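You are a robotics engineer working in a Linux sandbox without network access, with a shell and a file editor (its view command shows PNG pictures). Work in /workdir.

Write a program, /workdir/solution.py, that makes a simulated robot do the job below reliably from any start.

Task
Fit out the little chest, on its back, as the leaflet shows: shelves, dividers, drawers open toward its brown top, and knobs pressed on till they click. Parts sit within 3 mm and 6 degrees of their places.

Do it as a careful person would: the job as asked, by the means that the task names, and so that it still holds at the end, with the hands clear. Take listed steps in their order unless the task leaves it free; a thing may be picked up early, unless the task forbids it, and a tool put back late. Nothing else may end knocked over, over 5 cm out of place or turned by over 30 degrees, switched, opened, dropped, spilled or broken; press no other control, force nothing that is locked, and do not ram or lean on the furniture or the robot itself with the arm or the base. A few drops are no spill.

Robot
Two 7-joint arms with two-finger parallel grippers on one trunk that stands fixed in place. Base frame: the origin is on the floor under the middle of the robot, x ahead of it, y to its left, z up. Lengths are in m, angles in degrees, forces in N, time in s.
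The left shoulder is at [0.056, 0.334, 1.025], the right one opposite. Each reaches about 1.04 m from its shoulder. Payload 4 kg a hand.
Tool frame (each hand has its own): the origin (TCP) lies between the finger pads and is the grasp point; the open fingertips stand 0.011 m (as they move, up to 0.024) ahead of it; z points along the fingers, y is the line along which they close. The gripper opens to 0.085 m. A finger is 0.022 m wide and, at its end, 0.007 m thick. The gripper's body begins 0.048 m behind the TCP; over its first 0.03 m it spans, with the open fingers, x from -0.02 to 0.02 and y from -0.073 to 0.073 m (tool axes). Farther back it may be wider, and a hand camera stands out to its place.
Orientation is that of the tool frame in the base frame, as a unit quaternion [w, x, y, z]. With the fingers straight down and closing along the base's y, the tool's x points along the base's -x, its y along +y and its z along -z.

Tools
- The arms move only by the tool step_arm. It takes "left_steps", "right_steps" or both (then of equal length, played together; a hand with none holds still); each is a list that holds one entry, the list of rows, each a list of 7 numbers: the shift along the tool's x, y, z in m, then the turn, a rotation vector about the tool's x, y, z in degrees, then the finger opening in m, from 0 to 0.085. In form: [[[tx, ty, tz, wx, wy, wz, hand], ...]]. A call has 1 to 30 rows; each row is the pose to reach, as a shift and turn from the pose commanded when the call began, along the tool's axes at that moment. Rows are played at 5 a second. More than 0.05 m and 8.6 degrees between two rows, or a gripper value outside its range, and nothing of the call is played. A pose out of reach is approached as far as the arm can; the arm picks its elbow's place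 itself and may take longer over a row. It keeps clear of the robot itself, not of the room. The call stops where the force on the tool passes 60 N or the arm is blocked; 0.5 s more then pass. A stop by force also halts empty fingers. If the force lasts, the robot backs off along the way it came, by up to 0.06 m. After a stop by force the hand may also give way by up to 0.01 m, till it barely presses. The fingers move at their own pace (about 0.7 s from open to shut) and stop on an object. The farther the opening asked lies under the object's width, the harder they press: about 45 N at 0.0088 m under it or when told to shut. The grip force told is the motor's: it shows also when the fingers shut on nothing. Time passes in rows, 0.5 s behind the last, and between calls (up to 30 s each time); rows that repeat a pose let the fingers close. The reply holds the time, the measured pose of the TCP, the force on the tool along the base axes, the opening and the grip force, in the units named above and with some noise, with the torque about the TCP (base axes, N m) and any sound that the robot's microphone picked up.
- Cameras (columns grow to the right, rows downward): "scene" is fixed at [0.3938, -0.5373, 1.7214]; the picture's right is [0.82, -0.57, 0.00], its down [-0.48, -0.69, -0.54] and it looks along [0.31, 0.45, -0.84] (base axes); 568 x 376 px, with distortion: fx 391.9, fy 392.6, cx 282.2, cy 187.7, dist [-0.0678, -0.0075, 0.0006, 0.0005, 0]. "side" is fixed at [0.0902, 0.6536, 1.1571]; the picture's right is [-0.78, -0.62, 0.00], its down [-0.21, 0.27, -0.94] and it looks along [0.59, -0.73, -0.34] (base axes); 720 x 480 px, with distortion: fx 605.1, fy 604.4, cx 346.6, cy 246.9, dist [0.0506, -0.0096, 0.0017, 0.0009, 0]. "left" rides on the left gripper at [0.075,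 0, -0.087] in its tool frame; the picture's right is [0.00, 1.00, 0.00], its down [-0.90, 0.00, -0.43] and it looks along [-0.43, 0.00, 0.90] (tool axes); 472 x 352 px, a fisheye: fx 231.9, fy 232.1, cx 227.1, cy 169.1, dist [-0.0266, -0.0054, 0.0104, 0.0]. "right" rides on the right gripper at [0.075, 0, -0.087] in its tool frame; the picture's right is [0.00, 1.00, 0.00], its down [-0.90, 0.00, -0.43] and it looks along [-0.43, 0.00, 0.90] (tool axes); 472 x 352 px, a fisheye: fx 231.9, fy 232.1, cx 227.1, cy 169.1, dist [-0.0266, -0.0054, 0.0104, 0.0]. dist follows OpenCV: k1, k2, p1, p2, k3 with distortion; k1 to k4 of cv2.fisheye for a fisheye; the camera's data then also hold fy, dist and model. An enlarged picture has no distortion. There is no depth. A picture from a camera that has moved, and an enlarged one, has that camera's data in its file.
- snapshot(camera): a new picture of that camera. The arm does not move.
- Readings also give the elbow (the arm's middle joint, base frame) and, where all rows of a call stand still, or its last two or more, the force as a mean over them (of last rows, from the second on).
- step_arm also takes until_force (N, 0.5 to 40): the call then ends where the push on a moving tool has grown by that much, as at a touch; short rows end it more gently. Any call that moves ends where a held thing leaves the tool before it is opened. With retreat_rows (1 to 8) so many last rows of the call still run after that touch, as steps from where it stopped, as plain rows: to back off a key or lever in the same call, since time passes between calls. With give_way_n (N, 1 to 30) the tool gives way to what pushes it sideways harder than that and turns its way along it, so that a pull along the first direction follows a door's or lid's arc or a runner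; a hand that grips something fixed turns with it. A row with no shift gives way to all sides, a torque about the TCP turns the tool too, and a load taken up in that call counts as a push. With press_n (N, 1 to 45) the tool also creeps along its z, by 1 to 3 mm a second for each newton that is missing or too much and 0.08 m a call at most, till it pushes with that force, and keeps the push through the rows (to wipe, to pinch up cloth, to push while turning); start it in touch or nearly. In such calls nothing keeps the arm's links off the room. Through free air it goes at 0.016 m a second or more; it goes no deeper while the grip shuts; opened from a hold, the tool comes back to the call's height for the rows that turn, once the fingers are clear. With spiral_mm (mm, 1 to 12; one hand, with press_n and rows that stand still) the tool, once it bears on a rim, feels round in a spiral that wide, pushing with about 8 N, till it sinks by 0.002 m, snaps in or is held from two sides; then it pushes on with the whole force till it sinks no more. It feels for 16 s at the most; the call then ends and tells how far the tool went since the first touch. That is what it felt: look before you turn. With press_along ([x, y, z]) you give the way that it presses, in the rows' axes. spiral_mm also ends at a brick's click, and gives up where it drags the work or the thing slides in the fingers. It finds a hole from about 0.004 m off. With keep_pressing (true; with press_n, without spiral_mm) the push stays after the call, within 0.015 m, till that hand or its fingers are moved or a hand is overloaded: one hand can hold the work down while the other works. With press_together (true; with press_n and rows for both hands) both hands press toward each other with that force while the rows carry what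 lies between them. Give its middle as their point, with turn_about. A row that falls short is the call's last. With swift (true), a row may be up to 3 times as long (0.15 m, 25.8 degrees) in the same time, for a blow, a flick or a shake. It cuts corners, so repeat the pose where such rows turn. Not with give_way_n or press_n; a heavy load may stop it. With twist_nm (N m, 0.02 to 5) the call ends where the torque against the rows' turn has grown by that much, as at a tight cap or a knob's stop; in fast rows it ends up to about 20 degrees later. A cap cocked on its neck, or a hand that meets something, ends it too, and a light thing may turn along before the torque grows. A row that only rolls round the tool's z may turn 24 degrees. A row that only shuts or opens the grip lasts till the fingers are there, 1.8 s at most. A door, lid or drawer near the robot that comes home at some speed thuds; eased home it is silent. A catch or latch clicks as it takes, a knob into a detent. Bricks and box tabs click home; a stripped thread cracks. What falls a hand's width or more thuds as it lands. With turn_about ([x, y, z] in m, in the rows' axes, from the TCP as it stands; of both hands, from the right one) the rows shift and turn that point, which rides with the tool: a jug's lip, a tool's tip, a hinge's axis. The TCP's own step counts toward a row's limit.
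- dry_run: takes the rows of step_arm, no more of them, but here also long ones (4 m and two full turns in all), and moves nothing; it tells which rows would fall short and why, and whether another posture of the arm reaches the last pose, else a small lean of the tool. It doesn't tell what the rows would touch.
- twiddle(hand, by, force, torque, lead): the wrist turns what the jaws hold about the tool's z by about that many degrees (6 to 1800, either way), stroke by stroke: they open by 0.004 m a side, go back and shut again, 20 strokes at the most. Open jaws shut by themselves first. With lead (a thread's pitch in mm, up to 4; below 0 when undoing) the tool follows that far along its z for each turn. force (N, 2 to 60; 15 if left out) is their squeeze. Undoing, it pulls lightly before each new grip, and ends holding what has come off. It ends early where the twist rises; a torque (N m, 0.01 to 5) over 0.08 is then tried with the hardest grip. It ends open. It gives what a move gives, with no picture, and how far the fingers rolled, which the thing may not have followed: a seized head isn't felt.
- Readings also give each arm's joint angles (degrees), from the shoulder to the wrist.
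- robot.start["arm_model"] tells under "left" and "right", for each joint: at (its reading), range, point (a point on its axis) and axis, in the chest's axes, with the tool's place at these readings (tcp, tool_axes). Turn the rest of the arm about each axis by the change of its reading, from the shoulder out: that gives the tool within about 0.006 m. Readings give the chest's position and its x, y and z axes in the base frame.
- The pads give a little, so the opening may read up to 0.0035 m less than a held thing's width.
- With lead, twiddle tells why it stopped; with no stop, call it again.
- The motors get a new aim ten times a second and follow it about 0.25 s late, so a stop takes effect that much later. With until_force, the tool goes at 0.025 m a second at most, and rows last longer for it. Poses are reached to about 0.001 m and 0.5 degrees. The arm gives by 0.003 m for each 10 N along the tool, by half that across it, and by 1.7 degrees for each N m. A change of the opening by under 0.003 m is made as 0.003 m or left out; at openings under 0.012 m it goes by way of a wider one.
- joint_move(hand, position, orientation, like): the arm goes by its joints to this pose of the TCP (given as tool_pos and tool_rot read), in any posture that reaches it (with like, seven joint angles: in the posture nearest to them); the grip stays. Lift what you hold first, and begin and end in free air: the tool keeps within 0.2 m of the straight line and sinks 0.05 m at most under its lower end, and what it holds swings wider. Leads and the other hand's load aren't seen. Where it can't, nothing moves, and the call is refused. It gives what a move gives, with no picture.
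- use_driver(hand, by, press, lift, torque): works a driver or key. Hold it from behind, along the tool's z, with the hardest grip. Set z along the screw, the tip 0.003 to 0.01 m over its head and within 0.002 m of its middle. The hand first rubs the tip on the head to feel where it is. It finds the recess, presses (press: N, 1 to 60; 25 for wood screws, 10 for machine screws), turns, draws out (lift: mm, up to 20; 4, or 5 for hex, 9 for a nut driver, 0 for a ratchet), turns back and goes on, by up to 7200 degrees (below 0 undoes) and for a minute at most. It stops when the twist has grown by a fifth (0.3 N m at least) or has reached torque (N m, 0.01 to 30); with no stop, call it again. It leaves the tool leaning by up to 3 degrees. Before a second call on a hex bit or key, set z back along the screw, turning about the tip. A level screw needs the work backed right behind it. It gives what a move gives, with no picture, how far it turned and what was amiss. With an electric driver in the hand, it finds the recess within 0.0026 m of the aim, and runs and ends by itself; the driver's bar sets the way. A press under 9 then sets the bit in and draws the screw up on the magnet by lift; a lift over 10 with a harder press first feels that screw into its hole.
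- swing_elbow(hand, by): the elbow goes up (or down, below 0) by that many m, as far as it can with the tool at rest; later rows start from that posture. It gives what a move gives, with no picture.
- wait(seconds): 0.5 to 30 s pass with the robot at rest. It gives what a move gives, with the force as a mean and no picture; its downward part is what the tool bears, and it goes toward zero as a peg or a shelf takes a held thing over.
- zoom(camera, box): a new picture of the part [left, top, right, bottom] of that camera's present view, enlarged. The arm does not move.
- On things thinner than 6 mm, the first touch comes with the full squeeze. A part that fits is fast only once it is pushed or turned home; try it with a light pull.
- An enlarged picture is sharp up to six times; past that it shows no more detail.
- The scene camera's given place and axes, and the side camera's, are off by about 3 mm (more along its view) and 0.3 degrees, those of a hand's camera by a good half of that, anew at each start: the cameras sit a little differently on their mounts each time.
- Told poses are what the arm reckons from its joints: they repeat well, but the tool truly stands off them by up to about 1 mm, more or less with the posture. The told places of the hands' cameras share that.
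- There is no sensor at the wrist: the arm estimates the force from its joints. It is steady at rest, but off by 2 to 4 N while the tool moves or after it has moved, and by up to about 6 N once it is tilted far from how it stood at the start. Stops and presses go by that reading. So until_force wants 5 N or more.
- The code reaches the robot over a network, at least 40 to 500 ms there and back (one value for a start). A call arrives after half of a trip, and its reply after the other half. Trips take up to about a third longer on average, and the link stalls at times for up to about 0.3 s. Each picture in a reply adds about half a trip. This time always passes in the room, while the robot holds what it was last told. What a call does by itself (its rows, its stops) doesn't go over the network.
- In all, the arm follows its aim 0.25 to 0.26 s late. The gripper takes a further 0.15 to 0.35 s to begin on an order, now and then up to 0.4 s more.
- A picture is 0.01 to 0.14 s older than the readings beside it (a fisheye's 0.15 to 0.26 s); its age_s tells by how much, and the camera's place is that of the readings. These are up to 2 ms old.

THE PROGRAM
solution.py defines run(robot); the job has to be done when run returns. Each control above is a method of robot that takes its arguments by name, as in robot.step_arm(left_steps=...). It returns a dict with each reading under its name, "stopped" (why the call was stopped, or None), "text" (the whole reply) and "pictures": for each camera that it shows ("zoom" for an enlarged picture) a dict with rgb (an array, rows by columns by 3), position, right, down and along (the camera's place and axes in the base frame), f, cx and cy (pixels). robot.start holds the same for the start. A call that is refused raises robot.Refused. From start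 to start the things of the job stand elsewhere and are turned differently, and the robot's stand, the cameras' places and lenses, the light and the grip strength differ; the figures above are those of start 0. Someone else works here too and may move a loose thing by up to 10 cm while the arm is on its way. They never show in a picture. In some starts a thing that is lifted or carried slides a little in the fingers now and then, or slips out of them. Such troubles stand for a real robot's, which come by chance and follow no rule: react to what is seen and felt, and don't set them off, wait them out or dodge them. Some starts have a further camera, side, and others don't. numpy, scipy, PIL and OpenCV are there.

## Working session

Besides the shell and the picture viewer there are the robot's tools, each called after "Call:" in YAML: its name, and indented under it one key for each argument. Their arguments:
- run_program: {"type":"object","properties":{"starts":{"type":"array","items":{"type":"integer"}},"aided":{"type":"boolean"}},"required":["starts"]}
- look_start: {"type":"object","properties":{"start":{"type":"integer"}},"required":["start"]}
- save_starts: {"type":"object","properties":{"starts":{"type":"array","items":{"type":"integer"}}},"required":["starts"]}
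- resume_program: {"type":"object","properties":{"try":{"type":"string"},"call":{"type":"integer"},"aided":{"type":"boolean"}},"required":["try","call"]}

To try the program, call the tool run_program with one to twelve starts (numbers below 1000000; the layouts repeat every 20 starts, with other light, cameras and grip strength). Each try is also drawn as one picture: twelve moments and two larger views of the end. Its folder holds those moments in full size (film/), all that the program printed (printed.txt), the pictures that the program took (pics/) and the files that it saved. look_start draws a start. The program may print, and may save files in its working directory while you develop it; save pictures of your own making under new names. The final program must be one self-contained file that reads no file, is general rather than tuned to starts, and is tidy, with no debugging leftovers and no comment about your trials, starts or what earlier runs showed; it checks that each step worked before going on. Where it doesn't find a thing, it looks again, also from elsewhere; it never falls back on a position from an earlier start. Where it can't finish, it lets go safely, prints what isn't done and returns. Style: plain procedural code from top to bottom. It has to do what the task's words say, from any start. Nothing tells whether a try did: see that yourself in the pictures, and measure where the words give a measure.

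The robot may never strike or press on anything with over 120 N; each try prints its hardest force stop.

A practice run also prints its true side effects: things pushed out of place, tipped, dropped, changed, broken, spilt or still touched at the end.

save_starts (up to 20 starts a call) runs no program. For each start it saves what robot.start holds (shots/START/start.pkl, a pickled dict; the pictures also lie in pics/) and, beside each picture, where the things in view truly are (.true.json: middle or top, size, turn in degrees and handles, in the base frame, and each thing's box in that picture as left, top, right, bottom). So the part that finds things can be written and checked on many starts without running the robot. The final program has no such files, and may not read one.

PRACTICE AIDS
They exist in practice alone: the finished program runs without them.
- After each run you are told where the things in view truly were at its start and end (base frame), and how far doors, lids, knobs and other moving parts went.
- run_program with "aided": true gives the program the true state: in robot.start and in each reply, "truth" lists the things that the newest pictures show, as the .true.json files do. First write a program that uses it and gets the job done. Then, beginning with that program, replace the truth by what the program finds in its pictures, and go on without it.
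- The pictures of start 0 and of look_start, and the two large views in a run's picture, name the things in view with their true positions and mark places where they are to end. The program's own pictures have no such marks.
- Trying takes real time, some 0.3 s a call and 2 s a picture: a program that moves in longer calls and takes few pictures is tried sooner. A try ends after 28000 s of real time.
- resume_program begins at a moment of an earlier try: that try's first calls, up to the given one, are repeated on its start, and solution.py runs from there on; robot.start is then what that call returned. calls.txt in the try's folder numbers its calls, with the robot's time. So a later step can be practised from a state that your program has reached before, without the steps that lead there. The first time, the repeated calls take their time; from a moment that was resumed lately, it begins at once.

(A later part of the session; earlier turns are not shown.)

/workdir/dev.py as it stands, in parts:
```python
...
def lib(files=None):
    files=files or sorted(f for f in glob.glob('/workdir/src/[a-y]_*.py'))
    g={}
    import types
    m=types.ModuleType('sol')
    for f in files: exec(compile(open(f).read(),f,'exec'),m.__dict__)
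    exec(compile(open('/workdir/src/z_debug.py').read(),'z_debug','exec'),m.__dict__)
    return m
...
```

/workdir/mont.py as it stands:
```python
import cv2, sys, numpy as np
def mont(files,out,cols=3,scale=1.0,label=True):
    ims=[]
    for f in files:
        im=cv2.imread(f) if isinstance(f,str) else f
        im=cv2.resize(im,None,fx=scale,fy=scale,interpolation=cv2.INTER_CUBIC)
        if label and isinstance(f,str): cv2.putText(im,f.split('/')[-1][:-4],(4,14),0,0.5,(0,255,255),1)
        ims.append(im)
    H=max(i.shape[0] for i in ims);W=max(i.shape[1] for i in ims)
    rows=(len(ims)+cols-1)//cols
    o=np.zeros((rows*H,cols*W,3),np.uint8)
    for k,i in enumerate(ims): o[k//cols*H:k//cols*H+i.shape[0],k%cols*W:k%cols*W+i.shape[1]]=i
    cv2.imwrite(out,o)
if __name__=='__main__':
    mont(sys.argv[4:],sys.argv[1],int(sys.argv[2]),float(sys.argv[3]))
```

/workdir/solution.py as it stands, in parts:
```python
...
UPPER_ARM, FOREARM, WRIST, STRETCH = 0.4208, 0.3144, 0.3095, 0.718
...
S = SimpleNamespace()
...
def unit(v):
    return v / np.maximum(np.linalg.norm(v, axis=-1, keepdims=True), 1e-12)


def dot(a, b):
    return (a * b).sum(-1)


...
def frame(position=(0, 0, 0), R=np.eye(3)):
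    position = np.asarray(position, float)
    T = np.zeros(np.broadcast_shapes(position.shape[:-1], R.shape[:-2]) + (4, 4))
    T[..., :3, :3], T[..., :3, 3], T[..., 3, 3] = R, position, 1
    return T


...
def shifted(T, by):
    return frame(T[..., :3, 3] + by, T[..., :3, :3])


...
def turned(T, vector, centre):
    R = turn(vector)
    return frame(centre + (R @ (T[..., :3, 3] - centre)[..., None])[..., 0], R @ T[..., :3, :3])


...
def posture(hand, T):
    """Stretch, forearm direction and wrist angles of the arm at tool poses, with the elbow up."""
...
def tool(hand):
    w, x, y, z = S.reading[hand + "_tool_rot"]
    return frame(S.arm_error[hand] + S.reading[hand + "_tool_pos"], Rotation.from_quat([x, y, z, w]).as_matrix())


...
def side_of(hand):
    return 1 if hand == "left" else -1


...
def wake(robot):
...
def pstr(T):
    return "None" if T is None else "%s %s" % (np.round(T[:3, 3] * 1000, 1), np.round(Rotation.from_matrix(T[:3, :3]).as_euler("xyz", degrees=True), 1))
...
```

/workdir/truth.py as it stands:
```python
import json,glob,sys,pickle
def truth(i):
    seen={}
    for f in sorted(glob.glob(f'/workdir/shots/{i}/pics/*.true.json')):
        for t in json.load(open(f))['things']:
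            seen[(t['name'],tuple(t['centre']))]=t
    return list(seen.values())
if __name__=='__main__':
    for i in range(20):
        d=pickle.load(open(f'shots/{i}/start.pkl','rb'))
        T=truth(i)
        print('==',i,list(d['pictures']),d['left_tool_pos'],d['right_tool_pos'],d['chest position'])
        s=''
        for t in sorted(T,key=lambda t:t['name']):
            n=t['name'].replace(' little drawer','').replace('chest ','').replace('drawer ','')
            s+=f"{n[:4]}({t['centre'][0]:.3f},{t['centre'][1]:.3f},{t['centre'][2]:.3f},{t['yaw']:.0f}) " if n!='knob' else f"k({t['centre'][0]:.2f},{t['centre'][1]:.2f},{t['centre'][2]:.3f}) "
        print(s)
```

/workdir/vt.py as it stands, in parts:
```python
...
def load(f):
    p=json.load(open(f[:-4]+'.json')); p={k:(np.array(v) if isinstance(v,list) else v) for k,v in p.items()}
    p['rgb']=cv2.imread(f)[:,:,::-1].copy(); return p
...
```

```bash
cd /workdir && W=600 python3 lg.py 008_start33 008_start36 008_start21 008_start23 008_start28 008_start29
```

```text
== 008_start33 done 17 t 658.1 cpu 84.3
    no-yellow i she@26:lw6t1,0 . in
    i-None@198 i i blu@202:rw42t0,0 . in
    i gre@225:rw42t1,0 hold@235 0.78 (-0.26 -1.43 -7.18 | -0.16 -0.42 0.07) . in
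    i kno@324:lw18t1,0 take0.59 hold@333 0.75 (0.15 -0.02 -0.03 | 0.00 1.60 0.00) . snap
    i kno@341:lw18t5,8 hold@350 0.73 (-1.09 -0.09 0.22 | -0.01 2.45 0.00) . snap
== 008_start36 done 17 t 662.8 cpu 95.4
    i red@135:rw48t0,0>> hold@145 0.68 (0.05 -0.01 -1.08 | 4.28 -0.00 0.00) i red@151:rw48t55,35>> i red@167:rw48t1,0 . in
    i-None@216 i i blu@220:rw42t0,0 . in
    i pur@287:rw42t7,8 take0.32 i pur@291:rw42t7,8 take0.31 i pur@295:rw42t0,0 . in
    i kno@332:rw18t0,0 ..... snap
    i kno@353:lw18t1,0 take0.50 . snap
    i kno@389:lw18t3,8 take0.44 i kno@393:lw18t8,8 . snap
== 008_start21 done 17 t 784.7 cpu 94.0
    no-yellow i she@25:lw6t16,16 . in
    i div@111:lw6t25,25 take0.14 i div@115:lw6t25,25 . in .
    lean3.4/1.0 i pin@257:rw42t0,0 . in
    i pur@277:rw42t31,35>> i pur@293:rw42t0,0 . in
    i kno@348:lw18t7,8 . <359:'heard: snap', "stopped in row 10 (left hand): the force on the tool c>
    i-None@382 i i kno@386:lw18t15,16 . snap
== 008_start23 done 17 t 671.1 cpu 91.8
    i red@135:rw42t0,0 hold@145 0.76 (-0.29 -1.45 -6.75 | -0.10 0.68 -0.05) . in
    i-None@185 i i blu@189:rw42t0,0 . in
    i kno@276:rw18t7,8 ...... snap
    i kno@316:lw18t1,0 take0.00 i kno@320:lw18t7,8 . snap
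    i-None@371 i i kno@375:rw18t8,8 take0.16 i kno@381:lw18t8,8 . snap
== 008_start28 done 17 t 651.0 cpu 91.2
    lean4.8/1.0 lean6.0/1.0 lean-5.5/1.0 i yel@179:lw42t1,0 .. in
    lean3.6/1.0 i-None@210 i i blu@214:lw42t11,16 . in
    i gre@238:rw76t16,16 <239:'the right upper arm leant on something, up to 74 N', 'hardest press o> <241:'hardest press of base, trunk or arm so far: 73 N'> <243:'hardest press of base, trunk or arm so far: 73 N'> s <245:'hardest press of base, trunk or arm so far: 73 N'> <246:'hardest press of base, trunk or arm so far: 73 N'> <247:'hardest press of base, trunk or arm so far: 73 N'> <248:'hardest press of base, trunk or arm so far: 73 N'> <251:'hardest press of base, trunk or arm so far: 73 N'> . s in s <256:'hardest press of base, trunk or arm so far: 73 N'> <257:'hardest press of base, trunk
    <260:'hardest press of base, trunk or arm so far: 73 N'> <262:'hardest press of base, trunk or arm so far: 73 N'> i pin@263:rw42t8,8 <264:'hardest press of base, trunk or arm so far: 73 N'> <266:'hardest press of base, trunk or arm so far: 73 N'> s <268:'hardest press of base, trunk or arm so far: 73 N'> <269:'hardest press of base, trunk or arm so far: 73 N'> <270:'hardest press of base, trunk or arm so far: 73 N'> <273:'hardest press of base, trunk or arm so far: 73 N'> . s in s <278:'hardest press of base, trunk or arm so far: 73 N'> <279:'hardest press of base, trunk or arm so far: 73 N'>
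    <282:'hardest press of base, trunk or arm so far: 73 N'> i pur@283:rw42t20,25 <284:'hardest press of base, trunk or arm so far: 73 N'> <286:'hardest press of base, trunk or arm so far: 73 N'> s <288:'hardest press of base, trunk or arm so far: 73 N'> <289:'hardest press of base, trunk or arm so far: 73 N'> <290:'hardest press of base, trunk or arm so far: 73 N'> hold@292 0.79 (-0.72 1.40 -0.51 | 0.42 1.88 -0.18) <293:'hardest press of base, trunk or arm so far: 73 N'> . s in s <298:'hardest press of base, trunk or arm so far: 73 N'> <299:'hardest press of base, trunk or arm so far: 73 N'>
    <302:'hardest press of base, trunk or arm so far: 73 N'> i kno@303:rw18t8,8 <304:'hardest press of base, trunk or arm so far: 73 N'> <306:'hardest press of base, trunk or arm so far: 73 N'> s <308:'hardest press of base, trunk or arm so far: 73 N'> <309:'hardest press of base, trunk or arm so far: 73 N'> <311:'hardest press of base, trunk or arm so far: 73 N'> <314:'hardest press of base, trunk or arm so far: 73 N'> . <315:'heard: snap', 'hardest press of base, trunk or arm so far: 73 N'> <316:'hardest press of base, trunk or arm so far: 73 N'> <317:'hardest press of base, trunk or arm so far
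    <320:'hardest press of base, trunk or arm so far: 73 N'> i kno@321:rw18t9,8 <322:'hardest press of base, trunk or arm so far: 73 N'> <324:'hardest press of base, trunk or arm so far: 73 N'> s <326:'hardest press of base, trunk or arm so far: 73 N'> <327:'hardest press of base, trunk or arm so far: 73 N'> <328:'hardest press of base, trunk or arm so far: 73 N'> <331:'hardest press of base, trunk or arm so far: 73 N'> . <332:'heard: snap', 'hardest press of base, trunk or arm so far: 73 N', "st> <333:'hardest press of base, trunk or arm so far: 73 N'> <334:'hardest press of base, trunk or arm s
    <337:'hardest press of base, trunk or arm so far: 73 N'> <338:'hardest press of base, trunk or arm so far: 73 N'> i kno@339:lw18t1,0 <340:'hardest press of base, trunk or arm so far: 73 N'> <342:'hardest press of base, trunk or arm so far: 73 N'> s <344:'hardest press of base, trunk or arm so far: 73 N'> <345:'hardest press of base, trunk or arm so far: 73 N'> <346:'hardest press of base, trunk or arm so far: 73 N'> <349:'hardest press of base, trunk or arm so far: 73 N'> . <350:'heard: snap', 'hardest press of base, trunk or arm so far: 73 N'> <351:'hardest press of base, trunk or arm so far
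    <355:'hardest press of base, trunk or arm so far: 73 N'> i kno@356:lw18t1,0 <357:'hardest press of base, trunk or arm so far: 73 N'> take0.04 <359:'hardest press of base, trunk or arm so far: 73 N'> i kno@360:lw18t1,0 <361:'hardest press of base, trunk or arm so far: 73 N'> <363:'hardest press of base, trunk or arm so far: 73 N'> s <365:'hardest press of base, trunk or arm so far: 73 N'> <366:'hardest press of base, trunk or arm so far: 73 N'> <367:'hardest press of base, trunk or arm so far: 73 N'> <370:'hardest press of base, trunk or arm so far: 73 N'> . <371:'heard: snap', 'hardest press 
    <376:'hardest press of base, trunk or arm so far: 73 N'> i kno@377:lw18t1,0 <378:'hardest press of base, trunk or arm so far: 73 N'> <380:'hardest press of base, trunk or arm so far: 73 N'> s <382:'hardest press of base, trunk or arm so far: 73 N'> <383:'hardest press of base, trunk or arm so far: 73 N'> <384:'hardest press of base, trunk or arm so far: 73 N'> <387:'hardest press of base, trunk or arm so far: 73 N'> . <388:'hardest press of base, trunk or arm so far: 73 N'> . <389:'heard: snap', 'hardest press of base, trunk or arm so far: 73 N'> <390:'hardest press of base, trunk or arm so f
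    <394:'hardest press of base, trunk or arm so far: 73 N'> i-None@395 <396:'hardest press of base, trunk or arm so far: 73 N'> i <398:'hardest press of base, trunk or arm so far: 73 N'> i kno@399:lw18t8,8 <400:'hardest press of base, trunk or arm so far: 73 N'> <402:'hardest press of base, trunk or arm so far: 73 N'> s <404:'hardest press of base, trunk or arm so far: 73 N'> <405:'hardest press of base, trunk or arm so far: 73 N'> <406:'hardest press of base, trunk or arm so far: 73 N'> <409:'hardest press of base, trunk or arm so far: 73 N'> . <410:'heard: snap', 'hardest press of base, trunk 
    <415:'hardest press of base, trunk or arm so far: 73 N'> <416:'hardest press of base, trunk or arm so far: 73 N'>
== 008_start29 done 17 t 666.1 cpu 82.9
    i-None@164 i-None@166 yel@166:False i i i yel@180:lw48t25,25 . in
    i pur@271:rw42t32,35 hold@280 0.83 (2.57 0.57 0.11 | 0.28 -1.54 0.01) . in
    i kno@291:rw18t1,0 .. snap
```

```bash
cd /workdir && sed -i "s/, 'hardest press of base, trunk or arm so far: [0-9]* N'//; s/\['hardest press of base, trunk or arm so far: [0-9]* N'\]//; s/'hardest press of base, trunk or arm so far: [0-9]* N', //" runs/008_start2[78]/log.txt; grep -n -B4 -A2 "leant" runs/008_start27/log.txt | cut -c1-260; echo; grep -n -B4 -A2 "leant" runs/008_start28/log.txt | cut -c1-260; grep -l leant runs/*/log.txt runs/*/printed.txt runs/*/calls.txt 2>/dev/null
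```

```text
252-[142  278.3 c 65.3]    . r n9 [ 0.579 -0.217  0.934] err [ 0.1 -0.1 -0.9] 0.2 F [-1.1, 0.3, 0.4] M [0.06, -0.18, 0.28] w85.1 q [-6, 57, -12, 92, -81] ey-0.34   
253-[143  278.3 c 65.3]    . view 54 right f672
254-[143  278.3 c 66.3] inspect red [ 540.3 -209.8  800.8] [-0.4  0.1 32.1] [(0.76, 0.94), (0.9, 0.92), (0.59, 0.6), (0.32, 0.27), (0.36, 0.34), (0.45, 0.21)]
255-[143  278.3 c 66.4] JOB red right cost 5.0 w48 tilt 35,35 seat [727.7 155.7 811.8] [ -0.   -0.  -89.9]
256:[144  286.4 c 66.4]    . r n29 [ 0.548 -0.206  0.881] err [ 3.4 10.1 15.9] 16.8 F [-1.0, 0.5, -0.3] M [0.15, -0.11, 0.08] w61.9 q [-52, 72, 13, 76, 86] ey-0.49   ['the right upper arm leant on something, up to 59 N', 'stopped in row 26 (right hand): the ar
257-[145  288.7 c 66.4]    . r n0 [ 0.548 -0.206  0.881] err [ 0.2 -0.1 -0.1] 0.0 F [-1.2, 0.5, -1.1] M [0.1, -0.13, 0.05] w62.5 q [-15, 73, -15, 76, 109] ey-0.39  {'swing': 1} ['right hand out of reach, approached as far as the arm can: row 1']
258-[146  290.8 c 66.4]    . r n6 [ 0.544 -0.216  0.865] err [ 0.1 -0.5  0.6] 0.2 F [0.0, 0.3, -0.1] M [0.08, 0.05, 0.04] w61.9 q [-20, 74, -13, 74, 126] ey-0.42   
--
497-[293  583.5 c 85.0]    . l n5 [ 0.62  -0.083  0.838] err [ 0.8 -0.1  0.3] 0.3 F [0.1, -0.7, 0.8] M [0.27, 0.34, -0.02] w56.0 q [-17, 44, 9, 69, 51] ey0.16  {'until_force': 10} 
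498-[294  585.6 c 85.0]    . l n1 [ 0.62  -0.083  0.838] err [ 0.6 -0.1 -0. ] 0.1 F [0.2, -0.9, 0.0] M [0.3, 0.35, 0.03] w41.6 q [-17, 44, 9, 69, 52] ey0.16 T  
499-[295  587.3 c 85.0]    . l n4 [ 0.62  -0.083  0.854] err [ 0.2 -0.   0.1] 0.1 F [-0.1, -0.8, -2.3] M [0.15, 0.17, 0.05] w41.6 q [-17, 43, 8, 71, 51] ey0.16   
500-[296  590.0 c 85.1]    . l n9 [0.678 0.06  0.919] err [-0.4  0.3 -0.2] 0.1 F [-0.7, -1.7, 0.7] M [0.4, -0.04, 0.22] w41.6 q [-18, 40, 8, 80, 64] ey0.25   
501:[297  591.9 c 85.1]    . r n8 [ 0.454 -0.27   1.   ] err [-54.9 -60.  -10.9] 9.2 F [-0.2, 0.1, -0.2] M [0.09, 0.04, 0.08] w84.8 q [-77, 106, -163, -54, 39] ey-0.49   ['the right upper arm leant on something, up to 17 N', 'stopped in row 6 (right hand): the
502-[298  591.9 c 85.1]    . view 104 left f506
503-[298  591.9 c 85.2]    chest left backing 0.94 (0.25 0.75 0.19 | -0.00 0.00 -0.14)
--
507-[300  595.4 c 85.3]    . l n8 [0.679 0.06  0.897] err [-0.3 -0.1 -0.2] 0.2 F [-1.2, -1.3, 2.1] M [0.21, -0.04, 0.08] w41.6 q [-18, 43, 8, 77, 65] ey0.25 T  
508-[300  595.4 c 85.3]    peck [0. 0. 0.] reached [ 0.03 -0.43 -0.16 -0.16  0.08 -0.16]
509-[301  596.8 c 85.3]    . l n3 [0.679 0.06  0.888] err [-0.3  0.   0. ] 0.3 F [-0.6, -0.9, 2.7] M [0.37, -0.01, 0.19] w41.6 q [-18, 44, 8, 76, 65] ey0.25 T {'until_force': 12} 
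510-[302  598.3 c 85.3]    . r n0 [ 0.454 -0.271  1.   ] err [-0.2 -0.6 -0.2] 0.2 F [0.2, 0.4, -0.4] M [0.06, 0.03, 0.19] w84.8 q [-66, 106, -173, -53, 49] ey-0.45  {'swing': 1} ['right hand out of reach, approached as far as the arm can: row 1']
511:[303  599.7 c 85.3]    . r n3 [ 0.496 -0.225  1.008] err [-13.1 -14.9  -2.8] 2.5 F [0.8, 1.1, -1.3] M [-0.04, 0.01, 0.12] w84.8 q [-73, 103, -165, -49, 39] ey-0.49   ['the right upper arm leant on something, up to 16 N', 'stopped in row 3 (right hand): the
512-[304  599.7 c 85.3]    . view 106 left f500
513-[304  599.7 c 85.4]    chest left backing 0.92 (0.24 0.90 0.14 | -0.00 0.00 -0.13)
514-[305  599.7 c 85.4]    . view 107 right f998
515-[305  599.7 c 85.5]    chest right backing 0.93 (0.28 -0.00 -0.72 | -0.03 0.02 -0.16)
516-[305  599.7 c 85.5]    hold pink backing 0.72 (0.22 -0.17 0.63 | -0.01 0.32 0.10)
517-[305  599.7 c 85.5]    inside (0.30 -0.49 38.82 | -0.17 0.40 -0.07)
518:[306  602.8 c 85.5]    . l n6 [0.679 0.061 0.868] err [-0.2 -0.7  0.6] 0.2 F [0.2, -0.2, 0.8] M [0.07, -0.02, -0.01] w41.6 q [-18, 46, 8, 72, 65] ey0.25 T {'until_force': 12} ['the right upper arm leant on something, up to 9 N']
519:[307  604.2 c 85.5]    . l n1 [0.679 0.061 0.868] err [-0.4 -0.1 -0.1] 0.2 F [0.3, -0.1, 1.1] M [0.04, 0.02, 0.03] w48.8 q [-18, 46, 8, 72, 65] ey0.25 T  ['the right upper arm leant on something, up to 7 N']
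520:[308  606.2 c 85.6]    . l n6 [0.679 0.061 0.903] err [-0.1 -0.6  0.8] 0.2 F [-0.7, -0.6, -1.0] M [0.04, 0.13, 0.05] w48.8 q [-18, 43, 7, 77, 65] ey0.25   ['the right upper arm leant on something, up to 8 N']
521:[309  607.7 c 85.6]    . r n0 [ 0.495 -0.226  1.008] err [-0.6 -0.7 -0.7] 0.0 F [1.0, 1.2, -0.9] M [-0.02, 0.0, 0.12] w84.8 q [-64, 103, -174, -48, 47] ey-0.46  {'swing': 1} ['right hand out of reach, approached as far as the arm can: row 1', 'the right up
522-[310  608.8 c 85.6]    . r n2 [ 0.508 -0.21   1.012] err [-0.5 -0.2  0.4] 0.4 F [-0.5, 0.2, -1.1] M [-0.03, -0.26, -0.07] w84.8 q [-66, 102, -172, -47, 44] ey-0.47   
523-[311  608.8 c 85.6]    . view 108 left f485
--
529-[312  608.8 c 86.0] DONE pink
530-[313  617.2 c 86.1]    . l n30 [0.527 0.375 1.001] err [0.9 0.5 0.7] 0.4 F [1.4, -1.0, -1.3] M [0.09, 0.28, 0.2] w84.8 q [16, 94, -33, 67, -57] ey0.36   
531-[314  619.0 c 86.1]    . l n5 [0.509 0.41  1.012] err [0.6 0.1 0.7] 0.3 F [-0.3, -1.8, -0.9] M [0.19, -0.13, 0.18] w84.8 q [20, 94, -36, 71, -72] ey0.37   
532-[315  620.1 c 86.1]    . r n0 [ 0.509 -0.211  1.011] err [ 0.2 -0.3  0.1] 0.3 F [-0.2, 0.1, -0.5] M [0.13, -0.08, 0.03] w84.8 q [-66, 101, -172, -47, 44] ey-0.47  {'swing': 1} ['right hand out of reach, approached as far as the arm can: row 1']
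533:[316  621.4 c 86.1]    . r n16 [ 0.536 -0.206  1.006] err [-302.7  -81.1   61. ] 94.7 F [-0.4, 0.7, -0.4] M [-0.06, -0.11, -0.1] w84.8 q [-68, 98, -163, -48, 44] ey-0.49   ['the right upper arm leant on something, up to 17 N', 'stopped in row 3 (right hand
534-[317  622.8 c 86.1]    . r n0 [ 0.535 -0.206  1.006] err [-0.4  0.3  0.3] 0.0 F [0.0, -0.5, -1.1] M [0.18, -0.18, 0.12] w84.8 q [-61, 98, -172, -47, 51] ey-0.47  {'swing': 1} ['right hand out of reach, approached as far as the arm can: row 1']
535:[318  625.0 c 86.1]    . r n15 [ 0.583 -0.192  0.999] err [-255.7  -67.5   54.4] 81.0 F [0.2, 0.7, -0.5] M [0.07, -0.1, 0.05] w84.8 q [-64, 91, -159, -49, 55] ey-0.49   ['the right upper arm leant on something, up to 33 N', 'stopped in row 4 (right hand): 
536-[319  626.6 c 86.1]    . r n0 [ 0.583 -0.192  0.999] err [0. 0. 0.] 0.0 F [-0.1, 0.3, -0.8] M [0.13, -0.19, -0.02] w84.8 q [-51, 91, -174, -47, 67] ey-0.45  {'swing': 1} ['right hand out of reach, approached as far as the arm can: row 1']
537-[320  630.0 c 86.2]    . r n13 [ 0.838 -0.125  0.945] err [-0.  -0.5  0.2] 0.3 F [-0.5, -0.6, -1.2] M [0.1, -0.36, 0.02] w84.8 q [-70, 26, -134, -71, 143] ey-0.37   
--
721-[473  855.0 c112.9]    . r n0 [ 0.883 -0.187  0.886] err [ 0.  -0.1  0.1] 0.0 F [1.2, -1.3, -1.0] M [0.03, 0.04, 0.31] w56.0 q [-110, 33, -86, -71, 175] ey-0.42  {'swing': 1} ['right hand out of reach, approached as far as the arm can: row 1']
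722-[474  856.1 c112.9]    . r n6 [ 0.884 -0.185  0.886] err [-19.8 -21.5  29.3] 18.8 F [1.6, -1.6, -0.9] M [0.09, -0.08, 0.36] w56.0 q [-110, 32, -86, -71, 176] ey-0.41   ['right hand out of reach, approached as far as the arm can: row 1 (row 1: joint 7 at it
723-[475  858.1 c112.9]    . l n6 [0.331 0.399 0.971] err [ 0.5 -1.2  0.8] 0.3 F [1.2, 0.5, -0.8] M [0.09, 0.32, 0.17] w84.8 q [20, 120, 0, 58, -104] ey0.34   
724-[476  859.5 c112.9]    . r n0 [ 0.884 -0.186  0.886] err [ 0.  -0.3  0.3] 0.2 F [1.4, -0.1, -0.7] M [0.13, -0.08, 0.25] w56.0 q [-110, 33, -86, -71, 175] ey-0.41  {'swing': 1} ['right hand out of reach, approached as far as the arm can: row 1']
725:[477  861.4 c112.9]    . r n22 [ 0.79  -0.221  0.899] err [460.3 179.4 -70.9] 113.1 F [2.0, -0.2, -1.0] M [0.09, 0.06, 0.15] w85.1 q [-107, 61, -86, -78, 132] ey-0.50   ['the right forearm leant on something, up to 25 N', 'stopped in row 6 (right hand): th

413-[237  396.2 c 69.1]    . r n19 [ 0.55  -0.257  0.887] err [-0.3  1.3 -1.1] 0.2 F [-0.1, -0.3, 1.6] M [0.07, -0.12, -0.22] w84.7 q [10, 93, 39, 61, -76] ey-0.16   
414-[238  396.2 c 69.1]    . view 83 right f624
415-[238  396.2 c 70.1] inspect green [ 604.8 -354.9  791.9] [ 0.4 -0.1  8.4] [(0.89, 1.16), (0.88, 1.06), (0.89, 1.16), (0.32, 0.4), (0.27, 0.2), (0.3, 0.4)]
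416-[238  396.2 c 70.3] JOB green right cost 3.9 w76 tilt 16,16 seat [630.1 142.  812.5] [ -0.   0. -90.]
417:[239  402.5 c 70.3]    . r n21 [ 0.607 -0.335  0.871] err [ 1.6 21.6 20.1] 9.7 F [0.9, -0.8, 0.5] M [0.07, 0.17, -0.04] w84.7 q [-41, 78, 20, 61, 79] ey-0.49   ['the right upper arm leant on something, up to 74 N', 'stopped in row 19 (right hand): the arm 
418-[240  404.1 c 70.3]    . r n0 [ 0.607 -0.335  0.871] err [ 0.1 -0.1  0. ] 0.0 F [1.5, -1.1, 0.7] M [0.02, 0.31, -0.1] w84.7 q [-18, 78, 0, 59, 93] ey-0.42  {'swing': 1} ['right hand out of reach, approached as far as the arm can: row 1']
419-[241  405.4 c 70.3]    . r n4 [ 0.605 -0.357  0.851] err [-0.3  0.2 -0.2] 0.2 F [1.4, -0.6, -0.6] M [0.07, 0.33, 0.17] w84.7 q [-22, 75, 0, 62, 105] ey-0.46   
runs/008_start27/log.txt
runs/008_start28/log.txt
```

```bash
cd /workdir && sed -n 1,50p runs/008_start25/log.txt | cut -c1-300; ls runs/008_start25; ls shots | head -30
```

```text
[  1    6.6 c  0.1]    . r n30 [ 0.34  -0.315  0.988] err [-0.3 -0.2 -0.1] 0.3 F [-0.2, 1.4, 0.4] M [-0.2, -0.1, 0.13] w85.1 q [20, 118, 0, 61, -45] ey-0.34   
[  2   11.0 c  0.1]    . r n19 [ 0.33 -0.4   0.97] err [-0.1  0.2  0. ] 0.2 F [0.2, 1.7, 0.2] M [-0.16, 0.02, 0.02] w85.1 q [27, 120, 0, 58, -104] ey-0.33   
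[  3   12.6 c  0.1]    . l n0 [0.384 0.253 1.125] err [0.1 0.2 0. ] 0.2 F [-0.3, -0.7, -0.9] M [0.05, 0.0, -0.1] w85.1 q [91, 91, 10, 88, 155] ey0.39  {'swing': 1} ['left hand out of reach, approached as far as the arm can: row 1']
[  4   15.2 c  0.1]    . l n9 [0.571 0.052 1.095] err [-0.1 -0.2  0.4] 0.3 F [0.1, -0.4, -0.5] M [0.2, -0.02, 0.0] w85.1 q [124, 65, 27, 77, 90] ey0.33   
[  5   15.2 c  0.1]    . view 0 left f250
[  6   16.9 c  0.8]    . l n0 [0.571 0.052 1.095] err [-0.1  0.1  0.3] 0.2 F [0.1, -0.4, -0.5] M [0.2, -0.02, 0.0] w85.1 q [124, 65, 27, 77, 90] ey0.33  {'swing': 1} ['left hand out of reach, approached as far as the arm can: row 1']
[  7   18.8 c  0.9]    . l n30 [0.581 0.043 1.073] err [-36.4  39.1  77.8] 155.5 F [0.7, -0.3, -0.2] M [0.27, 0.03, -0.02] w85.1 q [92, 61, 59, 95, 32] ey0.34   ['left hand out of reach, approached as far as the arm can: row 6 (row 6: joint 1 at its end (1 is at the shoulder); short by 0.003 m and 4
[  8   19.7 c  0.9]    . l n0 [0.581 0.044 1.072] err [-0.2  0.1 -0.2] 0.2 F [0.5, -0.3, 0.2] M [0.32, -0.06, -0.02] w85.1 q [93, 61, 58, 94, 32] ey0.34  {'swing': 1} ['left hand out of reach, approached as far as the arm can: row 1']
[  9   20.5 c  0.9]    . l n29 [0.582 0.044 1.072] err [-38.1  42.4  82.2] 165.0 F [-0.2, -0.4, -0.1] M [0.21, -0.18, 0.01] w85.1 q [95, 61, 57, 93, 31] ey0.34   ['left hand out of reach, approached as far as the arm can: row 1 (row 1: joint 1 at its end (1 is at the shoulder); short by 0.004 m and 
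[ 10   21.4 c  0.9]    . l n0 [0.582 0.044 1.072] err [-0.1  0.1  0. ] 0.0 F [-0.1, -0.5, -0.1] M [0.22, -0.17, 0.02] w85.1 q [95, 61, 57, 93, 31] ey0.34  {'swing': 1} ['left hand out of reach, approached as far as the arm can: row 1']
[ 11   22.1 c  0.9]    . l n29 [0.583 0.045 1.072] err [-37.1  43.   82.1] 162.6 F [0.9, -1.2, 0.1] M [0.31, 0.1, -0.13] w85.1 q [95, 61, 57, 92, 29] ey0.35   ['left hand out of reach, approached as far as the arm can: row 1 (row 1: joint 1 at its end (1 is at the shoulder); short by 0.003 m and 4.0
[ 12   22.1 c  0.9]    . view 1 left f563
[ 13   23.2 c  0.9]    . l n0 [0.583 0.045 1.072] err [ 0.  -0.1  0.1] 0.0 F [1.0, -1.2, 0.0] M [0.32, 0.13, -0.14] w85.1 q [95, 61, 57, 92, 29] ey0.35  {'swing': 1} ['left hand out of reach, approached as far as the arm can: row 1']
[ 14   25.4 c  0.9]    . l n8 [0.644 0.287 1.022] err [-0.3 -0.1  0.5] 0.0 F [1.2, -1.2, -0.2] M [0.46, 0.1, 0.03] w85.1 q [99, 57, 66, 104, 68] ey0.43   
[ 15   25.4 c  0.9]    . view 2 left f227
[ 16   27.9 c  1.0]    . l n0 [0.644 0.287 1.023] err [ 0.1 -0.2  0.5] 0.1 F [0.4, -1.1, 0.0] M [0.37, 0.22, 0.04] w85.1 q [146, 56, 31, 88, 84] ey0.35  {'swing': 1} ['left hand out of reach, approached as far as the arm can: row 1']
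[ 17   30.7 c  1.0]    . l n11 [0.597 0.088 0.989] err [ 0.3 -0.  -0.7] 0.3 F [1.9, 0.6, -0.8] M [0.04, 0.24, -0.14] w85.1 q [131, 71, 29, 70, 3] ey0.33   
[ 18   30.7 c  1.0]    . view 3 left f326
[ 19   31.7 c  1.0]    . l n0 [0.597 0.088 0.989] err [ 0.3  0.1 -0.5] 0.2 F [1.9, 0.5, -0.7] M [0.05, 0.24, -0.13] w85.1 q [131, 71, 29, 70, 3] ey0.33  {'swing': 1} ['left hand out of reach, approached as far as the arm can: row 1']
[ 20   34.5 c  1.0]    . l n11 [0.549 0.355 0.999] err [-0.6 -0.2 -0.7] 0.2 F [1.2, -1.0, 0.2] M [0.37, 0.16, -0.01] w85.1 q [126, 107, 6, 38, -15] ey0.43   
[ 21   34.5 c  1.0]    . view 4 left f242
[ 22   38.4 c  1.1]    . r n16 [0.579 0.092 0.984] err [ 0.3  0.1 -0.1] 0.2 F [-0.7, 1.2, -0.3] M [-0.16, -0.04, -0.09] w85.1 q [14, 47, 5, 76, -120] ey-0.09   
[ 23   38.4 c  1.1]    . view 5 right f348
[ 24   40.8 c  1.1]    . r n8 [ 0.647 -0.136  1.035] err [-0.5  0.3  0.8] 0.4 F [-1.1, 0.6, 0.5] M [0.12, -0.22, 0.16] w85.1 q [20, 35, 14, 98, -97] ey-0.13   
[ 25   40.8 c  1.1]    . view 6 right f200
[ 26   45.5 c  1.1]    . r n20 [0.595 0.016 0.99 ] err [0.3 0.4 0.2] 0.1 F [-0.1, 0.7, -0.5] M [-0.04, -0.03, -0.03] w85.1 q [-15, 58, 9, 71, 7] ey-0.22   
[ 27   45.5 c  1.2]    . view 7 right f328
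[ 28   49.2 c  1.2]    . r n15 [ 0.595 -0.295  1.061] err [-0.5  0.   1.1] 0.2 F [-0.6, 1.3, 0.4] M [-0.15, -0.04, -0.05] w85.1 q [6, 84, -5, 59, -45] ey-0.32   
[ 29   49.2 c  1.2]    . view 8 right f202
[ 29   49.2 c  1.8] chest [629.3  50.6 829.7] [0. 0. 0.] arm [-0.38  0.33  0.43] ['(0.49 -0.78 -2.30 | 0.19 0.03 -0.07)', '(1.62 0.14 1.46 | -0.02 0.08 -0.00)']
[ 29   49.2 c 42.6] stock shelf [765.  295.5 793.1] [-1.3  0.4 89.7]
[ 29   49.2 c 42.6] stock shelf [714.5 295.  793.7] [-0.1 -0.1 90.1]
[ 29   49.2 c 42.6] stock divider [639.1 240.6 797. ] [-0.6 -0.4  0.1]
[ 29   49.2 c 42.6] stock divider [639.2 285.7 797.4] [0.1 0.9 0.3]
[ 29   49.2 c 42.6] stock divider [639.6 195.4 796.1] [  1.   -0.6 179.5]
[ 29   49.2 c 42.6] stock red [ 694.8 -211.5  798.1] [-0.6  0.4 12.1]
[ 29   49.2 c 42.6] stock yellow [521.7 444.4 801.4] [   0.1   -0.3 -173.2]
[ 29   49.2 c 42.6] stock blue [ 489.5 -334.2  799.6] [  0.6   0.3 179.4]
[ 29   49.2 c 42.6] stock green [ 586.3 -433.   780.4] [89.6 -0.1  4.9]
[ 29   49.2 c 42.6] stock pink [ 569.9 -134.3  798.6] [ -0.2  -0.5 -89.9]
[ 29   49.2 c 42.6] stock purple [761.7  50.2 798.2] [-0.3 -0.1 91. ]
[ 29   49.2 c 42.6] stock knob [ 666.3 -324.8  777.4] [ 3.8 -2.6 -0.2]
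[ 29   49.2 c 42.6] stock knob [589.9 193.8 778.6] [5.7 0.8 0.1]
[ 29   49.2 c 42.6] stock knob [648.4 320.5 780.5] [-6.3 -5.8  0.6]
[ 29   49.2 c 42.6] stock knob [592.8 409.  779.8] [-3.8  2.6 -0.2]
[ 29   49.2 c 42.6] stock knob [ 517.4 -257.1  777.3] [ 0.8 -3.5 -0.1]
[ 29   49.2 c 42.6] stock knob [726.9 178.2 777.6] [ 0.9 -7.5 -0.1]
[ 30   83.3 c 42.7]    . l n17 [0.623 0.284 0.951] err [-0.3  0.4 -0.1] 0.6 F [0.7, -0.6, -0.7] M [0.31, 0.07, 0.1] w85.1 q [133, 104, 64, 44, 26] ey0.39   
[ 31   83.3 c 42.7]    . view 9 left f427
[ 31   83.3 c 43.4] inspect shelf [716.2 296.4 790.9] [-0.  -1.  90.6] [(0.9, 1.45), (0.9, 1.45), (0.82, 1.31), (0.9, 1.45), (0.82, 1.32), (0.82, 1.31)]
calls.txt
film
film.png
log.txt
pics
printed.txt
solution.py
views.pkl
0
1
10
11
12
13
14
15
16
17
18
19
2
3
4
5
6
7
8
9
```

```bash
cd /workdir && grep -E "^\[(2[3-9][0-9]) .*\. r |JOB" runs/008_start27/log.txt | cut -c1-230 | sed -n 12,60p; python3 - <<'E'
import pickle,numpy as np
np.set_printoptions(suppress=True,precision=4,linewidth=200)
for s in range(20):
    d=pickle.load(open(f'/workdir/shots/{s}/start.pkl','rb'))
    print(s,d['left_joint angles'],d['right_joint angles'],np.round(d['left_tool_pos'],2),np.round(d['right_tool_pos'],2))
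d=pickle.load(open(f'/workdir/shots/0/start.pkl','rb'))
for h in ('left','right'):
    for k,v in d['arm_model'][h].items(): print(h,k,np.array(v).tolist() if k!='range' else v)
E
```

```text
[231  447.9 c 76.6]    . r n1 [0.725 0.045 0.867] err [-0.2  0.3 -0.1] 0.3 F [0.3, -0.8, 0.8] M [0.19, -0.06, 0.24] w56.0 q [35, 36, -25, 68, -23] ey-0.08 T  
[232  449.9 c 76.6]    . r n6 [0.725 0.045 0.902] err [-0.4  0.2 -0.1] 0.3 F [0.0, 0.9, -2.5] M [0.01, 0.02, 0.04] w56.0 q [35, 32, -24, 73, -24] ey-0.09   
[235  453.5 c 77.2]    . r n6 [0.631 0.114 0.952] err [-0.3 -0.  -0.1] 0.3 F [1.3, 0.8, -0.3] M [0.06, 0.2, 0.13] w85.1 q [27, 32, -22, 82, 0] ey-0.08   
[237  459.9 c 77.6]    . r n24 [ 0.651 -0.327  0.94 ] err [-0.  -0.2 -0.8] 0.2 F [1.4, 1.0, 0.0] M [-0.1, 0.35, 0.27] w85.1 q [51, 93, -57, 54, -69] ey-0.23   
[238  459.9 c 80.2] JOB green right cost 8.5 w42 tilt 17,25 STAGE [568.8 279.7 799.7] [ 0.  0. 30.]
[239  464.9 c 80.2]    . r n0 [ 0.652 -0.327  0.941] err [ 0.3 -0.2  0.2] 0.1 F [0.5, -0.5, -0.8] M [0.03, -0.08, 0.06] w85.1 q [28, 93, -42, 44, -80] ey-0.29  {'swing': 1} ['right hand out of reach, approached as far as the arm c
[240  468.1 c 80.2]    . r n12 [ 0.692 -0.331  0.865] err [ 0.4  0.2 -0.6] 0.3 F [1.2, 0.5, 1.3] M [0.01, 0.26, 0.17] w56.0 q [24, 81, -13, 42, -43] ey-0.25   
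[242  469.5 c 80.3]    . r n1 [ 0.691 -0.331  0.854] err [-0.3  0.4  0.6] 0.4 F [0.7, 0.0, -0.2] M [0.14, 0.13, 0.25] w56.0 q [23, 81, -14, 41, -43] ey-0.25   
[243  471.4 c 80.3]    . r n5 [ 0.691 -0.331  0.836] err [-0.5  0.5  0.5] 0.2 F [1.5, -0.1, -0.1] M [0.14, 0.24, 0.12] w56.0 q [23, 82, -15, 38, -43] ey-0.25  {'until_force': 10} 
[244  473.2 c 80.3]    . r n1 [ 0.691 -0.331  0.836] err [-0.4  0.1  0. ] 0.2 F [1.2, -0.1, -0.4] M [0.16, 0.21, 0.08] w41.6 q [23, 82, -15, 38, -43] ey-0.25 T  
[245  474.9 c 80.3]    . r n4 [ 0.692 -0.331  0.851] err [ 0.3  0.4 -0.7] 0.1 F [-0.5, 0.8, -1.7] M [-0.06, -0.05, -0.06] w41.6 q [23, 81, -14, 40, -43] ey-0.25   
[247  482.1 c 80.4]    . r n22 [0.563 0.276 0.857] err [ 0.2 -0.4  1.1] 0.3 F [1.4, 0.5, -0.6] M [-0.01, 0.14, 0.16] w41.6 q [7, 47, 4, 49, -26] ey-0.03   
[249  483.8 c 80.4]    . r n1 [0.563 0.276 0.845] err [-0.6 -0.4  0.3] 0.1 F [0.4, 0.1, -0.9] M [0.03, -0.06, 0.09] w41.6 q [8, 50, 4, 46, -27] ey-0.02   
[250  485.5 c 80.4]    . r n5 [0.564 0.276 0.837] err [0.1 0.1 1.6] 0.1 F [-0.2, -0.3, 3.4] M [-0.08, 0.0, 0.26] w41.6 q [8, 50, 4, 45, -27] ey-0.02 T {'until_force': 8} 
[251  487.3 c 80.4]    . r n1 [0.564 0.276 0.836] err [ 0.2  0.  -0.2] 0.1 F [-0.3, -0.1, 0.8] M [0.16, -0.13, 0.12] w48.8 q [8, 50, 4, 45, -27] ey-0.02 T  
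[252  489.3 c 80.4]    . r n6 [0.564 0.276 0.871] err [0.2 0.  0.6] 0.1 F [0.8, 0.4, -0.3] M [-0.01, 0.1, -0.04] w48.8 q [7, 48, 4, 49, -27] ey-0.03   
[253  494.8 c 80.5]    . r n23 [ 0.51  -0.21   1.011] err [ 0.8  0.5 -0.1] 0.3 F [0.7, 0.5, -0.7] M [0.14, 0.06, 0.04] w84.8 q [29, 104, -38, 57, -93] ey-0.29   
[255  497.2 c 81.8] JOB green left cost 1.1 w42 tilt 0,0 seat [678.7 141.7 811.8] [ -0.   -0.  -89.9]
[285  558.2 c 83.7]    . r n29 [ 0.5   -0.093  0.888] err [ 0.2 -0.4 -0.6] 0.3 F [1.8, -0.2, -0.4] M [-0.06, 0.11, 0.26] w84.8 q [55, 127, 17, -2, -42] ey-0.07   
[286  558.2 c 84.9] JOB pink left cost 2.1 w42 tilt 8,8 seat [678.8  57.7 811.8] [ -0.   -0.  -89.9]
[287  564.9 c 84.9]    . r n0 [ 0.5   -0.093  0.889] err [ 0.1  0.1 -0.2] 0.3 F [1.1, -0.4, -0.5] M [0.04, 0.15, 0.13] w84.8 q [25, 126, -81, -18, 59] ey-0.15  {'swing': 1} ['right hand out of reach, approached as far as the arm c
[288  571.5 c 84.9]    . r n24 [ 0.33  -0.4    0.971] err [-0.   0.   1.2] 0.3 F [0.1, 1.2, -0.4] M [-0.01, 0.04, 0.08] w84.8 q [-59, 118, -174, -58, 68] ey-0.36   
[297  591.9 c 85.1]    . r n8 [ 0.454 -0.27   1.   ] err [-54.9 -60.  -10.9] 9.2 F [-0.2, 0.1, -0.2] M [0.09, 0.04, 0.08] w84.8 q [-77, 106, -163, -54, 39] ey-0.49   ['the right upper arm leant on something, up to 17 N', 'stopped 
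[321  630.0 c 87.5] JOB purple right cost 6.0 w42 tilt 32,35 seat [629.8  99.6 811.8] [ -0.   -0.  -89.9]
[330  646.6 c 90.8] JOB purple right cost 6.0 w42 tilt 35,35 seat [629.8  99.6 811.8] [ -0.   -0.  -89.9]
[353  679.0 c 94.6] JOB purple right cost 6.0 w42 tilt 35,35 seat [629.8  99.6 811.8] [ -0.   -0.  -89.9]
[376  712.3 c 98.4] JOB purple right cost 6.0 w42 tilt 34,35 seat [629.8  99.6 811.8] [ -0.   -0.  -89.9]
[399  745.6 c102.0] JOB purple right cost 6.0 w42 tilt 35,35 seat [629.8  99.6 811.8] [ -0.   -0.  -89.9]
[422  778.2 c105.7] JOB purple right cost 6.0 w42 tilt 35,35 seat [629.8  99.6 811.8] [ -0.   -0.  -89.9]
[445  811.2 c109.2] JOB purple right cost 6.0 w42 tilt 35,35 seat [629.8  99.6 811.8] [ -0.   -0.  -89.9]
[468  843.9 c112.9] JOB purple right cost 6.0 w42 tilt 35,35 seat [629.8  99.6 811.8] [ -0.   -0.  -89.9]
0 [-45.6, 32.3, -84.1, 85.4, 31.9, 90.7, 143.0] [-2.5, 18.8, -39.6, 84.0, 12.0, 81.4, 142.7] [0.45 0.3  1.08] [ 0.43 -0.15  1.07]
1 [-0.3, 10.0, -25.0, 81.3, 4.1, 89.7, 155.6] [-16.3, 15.9, -49.0, 89.4, 12.1, 80.2, 146.3] [0.41 0.2  1.13] [ 0.42 -0.19  1.07]
2 [-44.2, 22.0, -69.8, 81.5, 20.6, 90.5, 156.0] [11.8, 20.3, -26.2, 77.6, 8.9, 84.1, 142.6] [0.45 0.31 1.11] [ 0.45 -0.11  1.08]
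3 [-24.5, 22.1, -48.9, 85.3, 16.7, 80.2, 154.9] [-22.6, 18.9, -60.5, 86.8, 16.4, 83.9, 141.7] [0.48 0.26 1.06] [ 0.42 -0.19  1.08]
4 [-32.6, 25.6, -63.5, 82.4, 22.9, 85.9, 149.7] [8.3, 20.6, -31.8, 73.7, 10.7, 88.6, 141.3] [0.47 0.27 1.08] [ 0.45 -0.11  1.1 ]
5 [-9.3, 20.0, -28.0, 87.3, 9.6, 75.1, 160.3] [7.8, 19.5, -30.5, 75.2, 9.8, 87.9, 142.8] [0.48 0.25 1.03] [ 0.44 -0.12  1.1 ]
6 [-10.1, 6.1, -28.8, 89.4, 3.0, 85.2, 161.2] [6.1, 18.9, -31.5, 76.4, 9.7, 87.4, 143.4] [0.39 0.24 1.11] [ 0.44 -0.13  1.1 ]
7 [33.4, 23.0, 66.5, 84.5, -21.1, 86.1, -147.2] [39.4, 17.8, -5.6, 84.0, 1.7, 78.3, 134.9] [0.47 0.41 1.08] [ 0.37 -0.03  1.05]
8 [62.4, 21.9, 92.9, 88.9, -21.8, 92.0, -150.1] [20.9, 21.9, -18.2, 67.2, 6.7, 91.8, 142.4] [0.42 0.34 1.11] [ 0.45 -0.08  1.12]
9 [0.3, 15.8, -33.1, 80.2, 8.6, 86.5, 147.1] [-2.4, 31.2, -40.4, 73.8, 19.7, 81.9, 143.6] [0.43 0.16 1.1 ] [ 0.52 -0.15  1.04]
10 [-44.9, 33.5, -101.8, 88.4, 33.1, 97.8, 126.0] [4.1, 34.7, -38.3, 69.7, 20.8, 82.2, 140.1] [0.39 0.24 1.12] [ 0.53 -0.11  1.02]
11 [-35.0, 26.6, -67.5, 82.4, 24.5, 87.1, 148.7] [1.7, 21.7, -38.6, 82.7, 13.4, 80.2, 139.1] [0.47 0.27 1.08] [ 0.44 -0.12  1.06]
12 [-20.2, 24.2, -48.7, 81.4, 18.1, 82.5, 151.7] [18.1, 22.5, -21.5, 74.8, 8.1, 84.1, 141.1] [0.49 0.24 1.06] [ 0.45 -0.08  1.07]
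13 [7.0, 17.5, -28.6, 75.7, 8.3, 88.9, 145.6] [-26.8, 30.4, -62.2, 85.7, 27.1, 80.1, 143.2] [0.44 0.14 1.11] [ 0.49 -0.24  1.03]
14 [35.3, 24.6, 72.0, 83.2, -23.4, 88.7, -144.3] [49.0, 20.1, 4.2, 74.3, -1.5, 85.5, 134.9] [0.47 0.41 1.09] [0.38 0.   1.09]
15 [-22.2, 29.9, -60.5, 78.6, 25.7, 85.8, 143.5] [-29.3, 17.2, -65.1, 86.1, 15.6, 86.5, 144.3] [0.5  0.22 1.06] [ 0.41 -0.21  1.1 ]
16 [-3.0, 12.0, -31.2, 79.9, 6.2, 89.7, 152.3] [-28.3, 30.9, -67.6, 80.8, 28.5, 86.7, 142.3] [0.42 0.19 1.13] [ 0.49 -0.24  1.06]
17 [-4.2, 30.7, -40.5, 77.0, 19.7, 79.4, 144.2] [-43.9, 33.7, -85.4, 84.4, 33.6, 92.1, 140.9] [0.52 0.17 1.02] [ 0.46 -0.29  1.08]
18 [-6.5, 18.5, -24.6, 81.1, 7.7, 82.1, 162.0] [7.6, 22.6, -33.5, 80.7, 12.4, 80.4, 139.0] [0.48 0.25 1.07] [ 0.45 -0.11  1.05]
19 [-13.6, 30.0, -51.1, 77.4, 23.1, 83.2, 143.7] [-7.7, 18.6, -44.4, 85.9, 13.1, 80.7, 142.6] [0.51 0.2  1.05] [ 0.43 -0.16  1.07]
left at [-45.56, 32.26, -84.07, 85.35, 31.91, 90.66, 143.03]
left range [[-175.0, 175.0], [-126.0, 126.0], [-175.0, 175.0], [2.0, 145.0], [-175.0, 175.0], [-117.0, 117.0], [-175.0, 175.0]]
left point [[0.06, 0.33, -0.1284], [0.0562, 0.3338, 0.0], [0.1302, 0.4184, 0.1779], [0.2056, 0.4943, 0.3592], [0.3688, 0.3647, 0.3654], [0.4534, 0.3009, 0.3668], [0.4533, 0.3002, 0.1994]]
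left axis [[0.0, 0.0, -1.0], [-0.7139, 0.7002, 0.0], [0.3737, 0.3811, 0.8456], [0.5152, 0.6729, -0.5309], [0.7991, -0.6011, 0.0135], [0.6012, 0.7991, -0.0028], [-0.0001, -0.0035, -1.0]]
left slides [False, False, False, False, False, False, False]
left tcp [0.4533, 0.2997, 0.0573]
left tool_axes [[-1.0, -0.0003, 0.0001], [-0.0003, 1.0, -0.0035], [-0.0001, -0.0035, -1.0]]
right at [-2.55, 18.81, -39.6, 84.02, 11.99, 81.42, 142.71]
right range [[-175.0, 175.0], [-126.0, 126.0], [-175.0, 175.0], [2.0, 145.0], [-175.0, 175.0], [-117.0, 117.0], [-175.0, 175.0]]
right point [[0.06, -0.33, -0.1284], [0.0598, -0.3354, 0.0], [0.1272, -0.3448, 0.1991], [0.1914, -0.3427, 0.3996], [0.3517, -0.2127, 0.3699], [0.4349, -0.149, 0.3542], [0.4349, -0.1488, 0.1868]]
right axis [[0.0, 0.0, 1.0], [0.0445, 0.999, 0.0], [-0.3221, 0.0143, -0.9466], [-0.5685, 0.7966, 0.2055], [-0.7864, -0.5995, 0.1485], [-0.6063, 0.7953, 0.0], [-0.0005, -0.0004, 1.0]]
right slides [False, False, False, False, False, False, False]
right tcp [0.4349, -0.1487, 0.0447]
right tool_axes [[-1.0, -0.0006, -0.0005], [-0.0006, 1.0, 0.0004], [0.0005, 0.0004, -1.0]]
```

```bash
cd /workdir && cp solution.py sol_v8.py && cat > exp_joint.py <<'E'

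def joints(hand, T):
    arm, side = posture(hand, T), side_of(hand)
    wrist = T[..., :3, 3] - WRIST * T[..., :3, 2] - S.shoulder[hand]
    upper = wrist - FOREARM * arm.forearm
    heading = unit(wrist * (1, 1, 0))
    pitch, reach = (np.degrees(np.arctan2(dot(v, heading), v[..., 2])) for v in (upper, arm.forearm))
    return np.stack([-side * np.degrees(np.arctan2(wrist[..., 1], wrist[..., 0])), pitch, 0 * pitch, reach % 360 - pitch, side * arm.twist, arm.bend, side * arm.roll], -1)

def forward(hand, q):
    model = S.robot.start["arm_model"][hand]
    T = frame(model["tcp"], np.transpose(model["tool_axes"]))
    for k in range(6, -1, -1):
        T = turned(T, np.multiply.outer(q[..., k] - model["at"][k], model["axis"][k]), np.array(model["point"][k]))
    return shifted(T, S.robot.start["chest position"])
E
python3 - <<'E'
import sys; sys.path.insert(0,'/workdir')
from dev import *
m=lib(); exec(open('/workdir/exp_joint.py').read(),m.__dict__)
d=pickle.load(open('/workdir/shots/0/start.pkl','rb'))
m.wake(SimpleNamespace(start=d))
for h in m.HANDS:
    print(m.pstr(m.tool(h)), m.pstr(m.forward(h,np.array(d[h+'_joint angles']))))
    for q in ([10,30,0,80,20,70,40],[-20,50,0,50,-30,50,-100],[0,-10,0,120,10,60,120]):
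        T=m.forward(h,np.array(q,float)); print(q,np.round(m.joints(h,T),1))
E
```

```text
[ 453.2  299.7 1082.2] [-179.8    0.  -180. ] [ 452.7  299.8 1081.8] [-179.8   -0.1 -180. ]
[10, 30, 0, 80, 20, 70, 40] [ 10.5  30.6   0.   79.1 -19.9  70.5 -39.7]
[-20, 50, 0, 50, -30, 50, -100] [-19.4  50.4   0.   49.2  29.5  50.1 100.9]
[0, -10, 0, 120, 10, 60, 120] [   1.3   -9.4   -0.   119.6  -10.2   60.  -118.6]
[ 434.9 -148.8 1069.6] [180.   0. 180.] [ 434.9 -148.4 1069.7] [ 180.     0.1 -179.9]
[10, 30, 0, 80, 20, 70, 40] [ 10.7  30.2   0.   79.8 -20.   70.3 -39.3]
[-20, 50, 0, 50, -30, 50, -100] [-19.4  49.7   0.   50.6  29.8  49.5 100.5]
[0, -10, 0, 120, 10, 60, 120] [   1.7   -9.9   -0.   120.   -10.3   60.3 -118.1]
```

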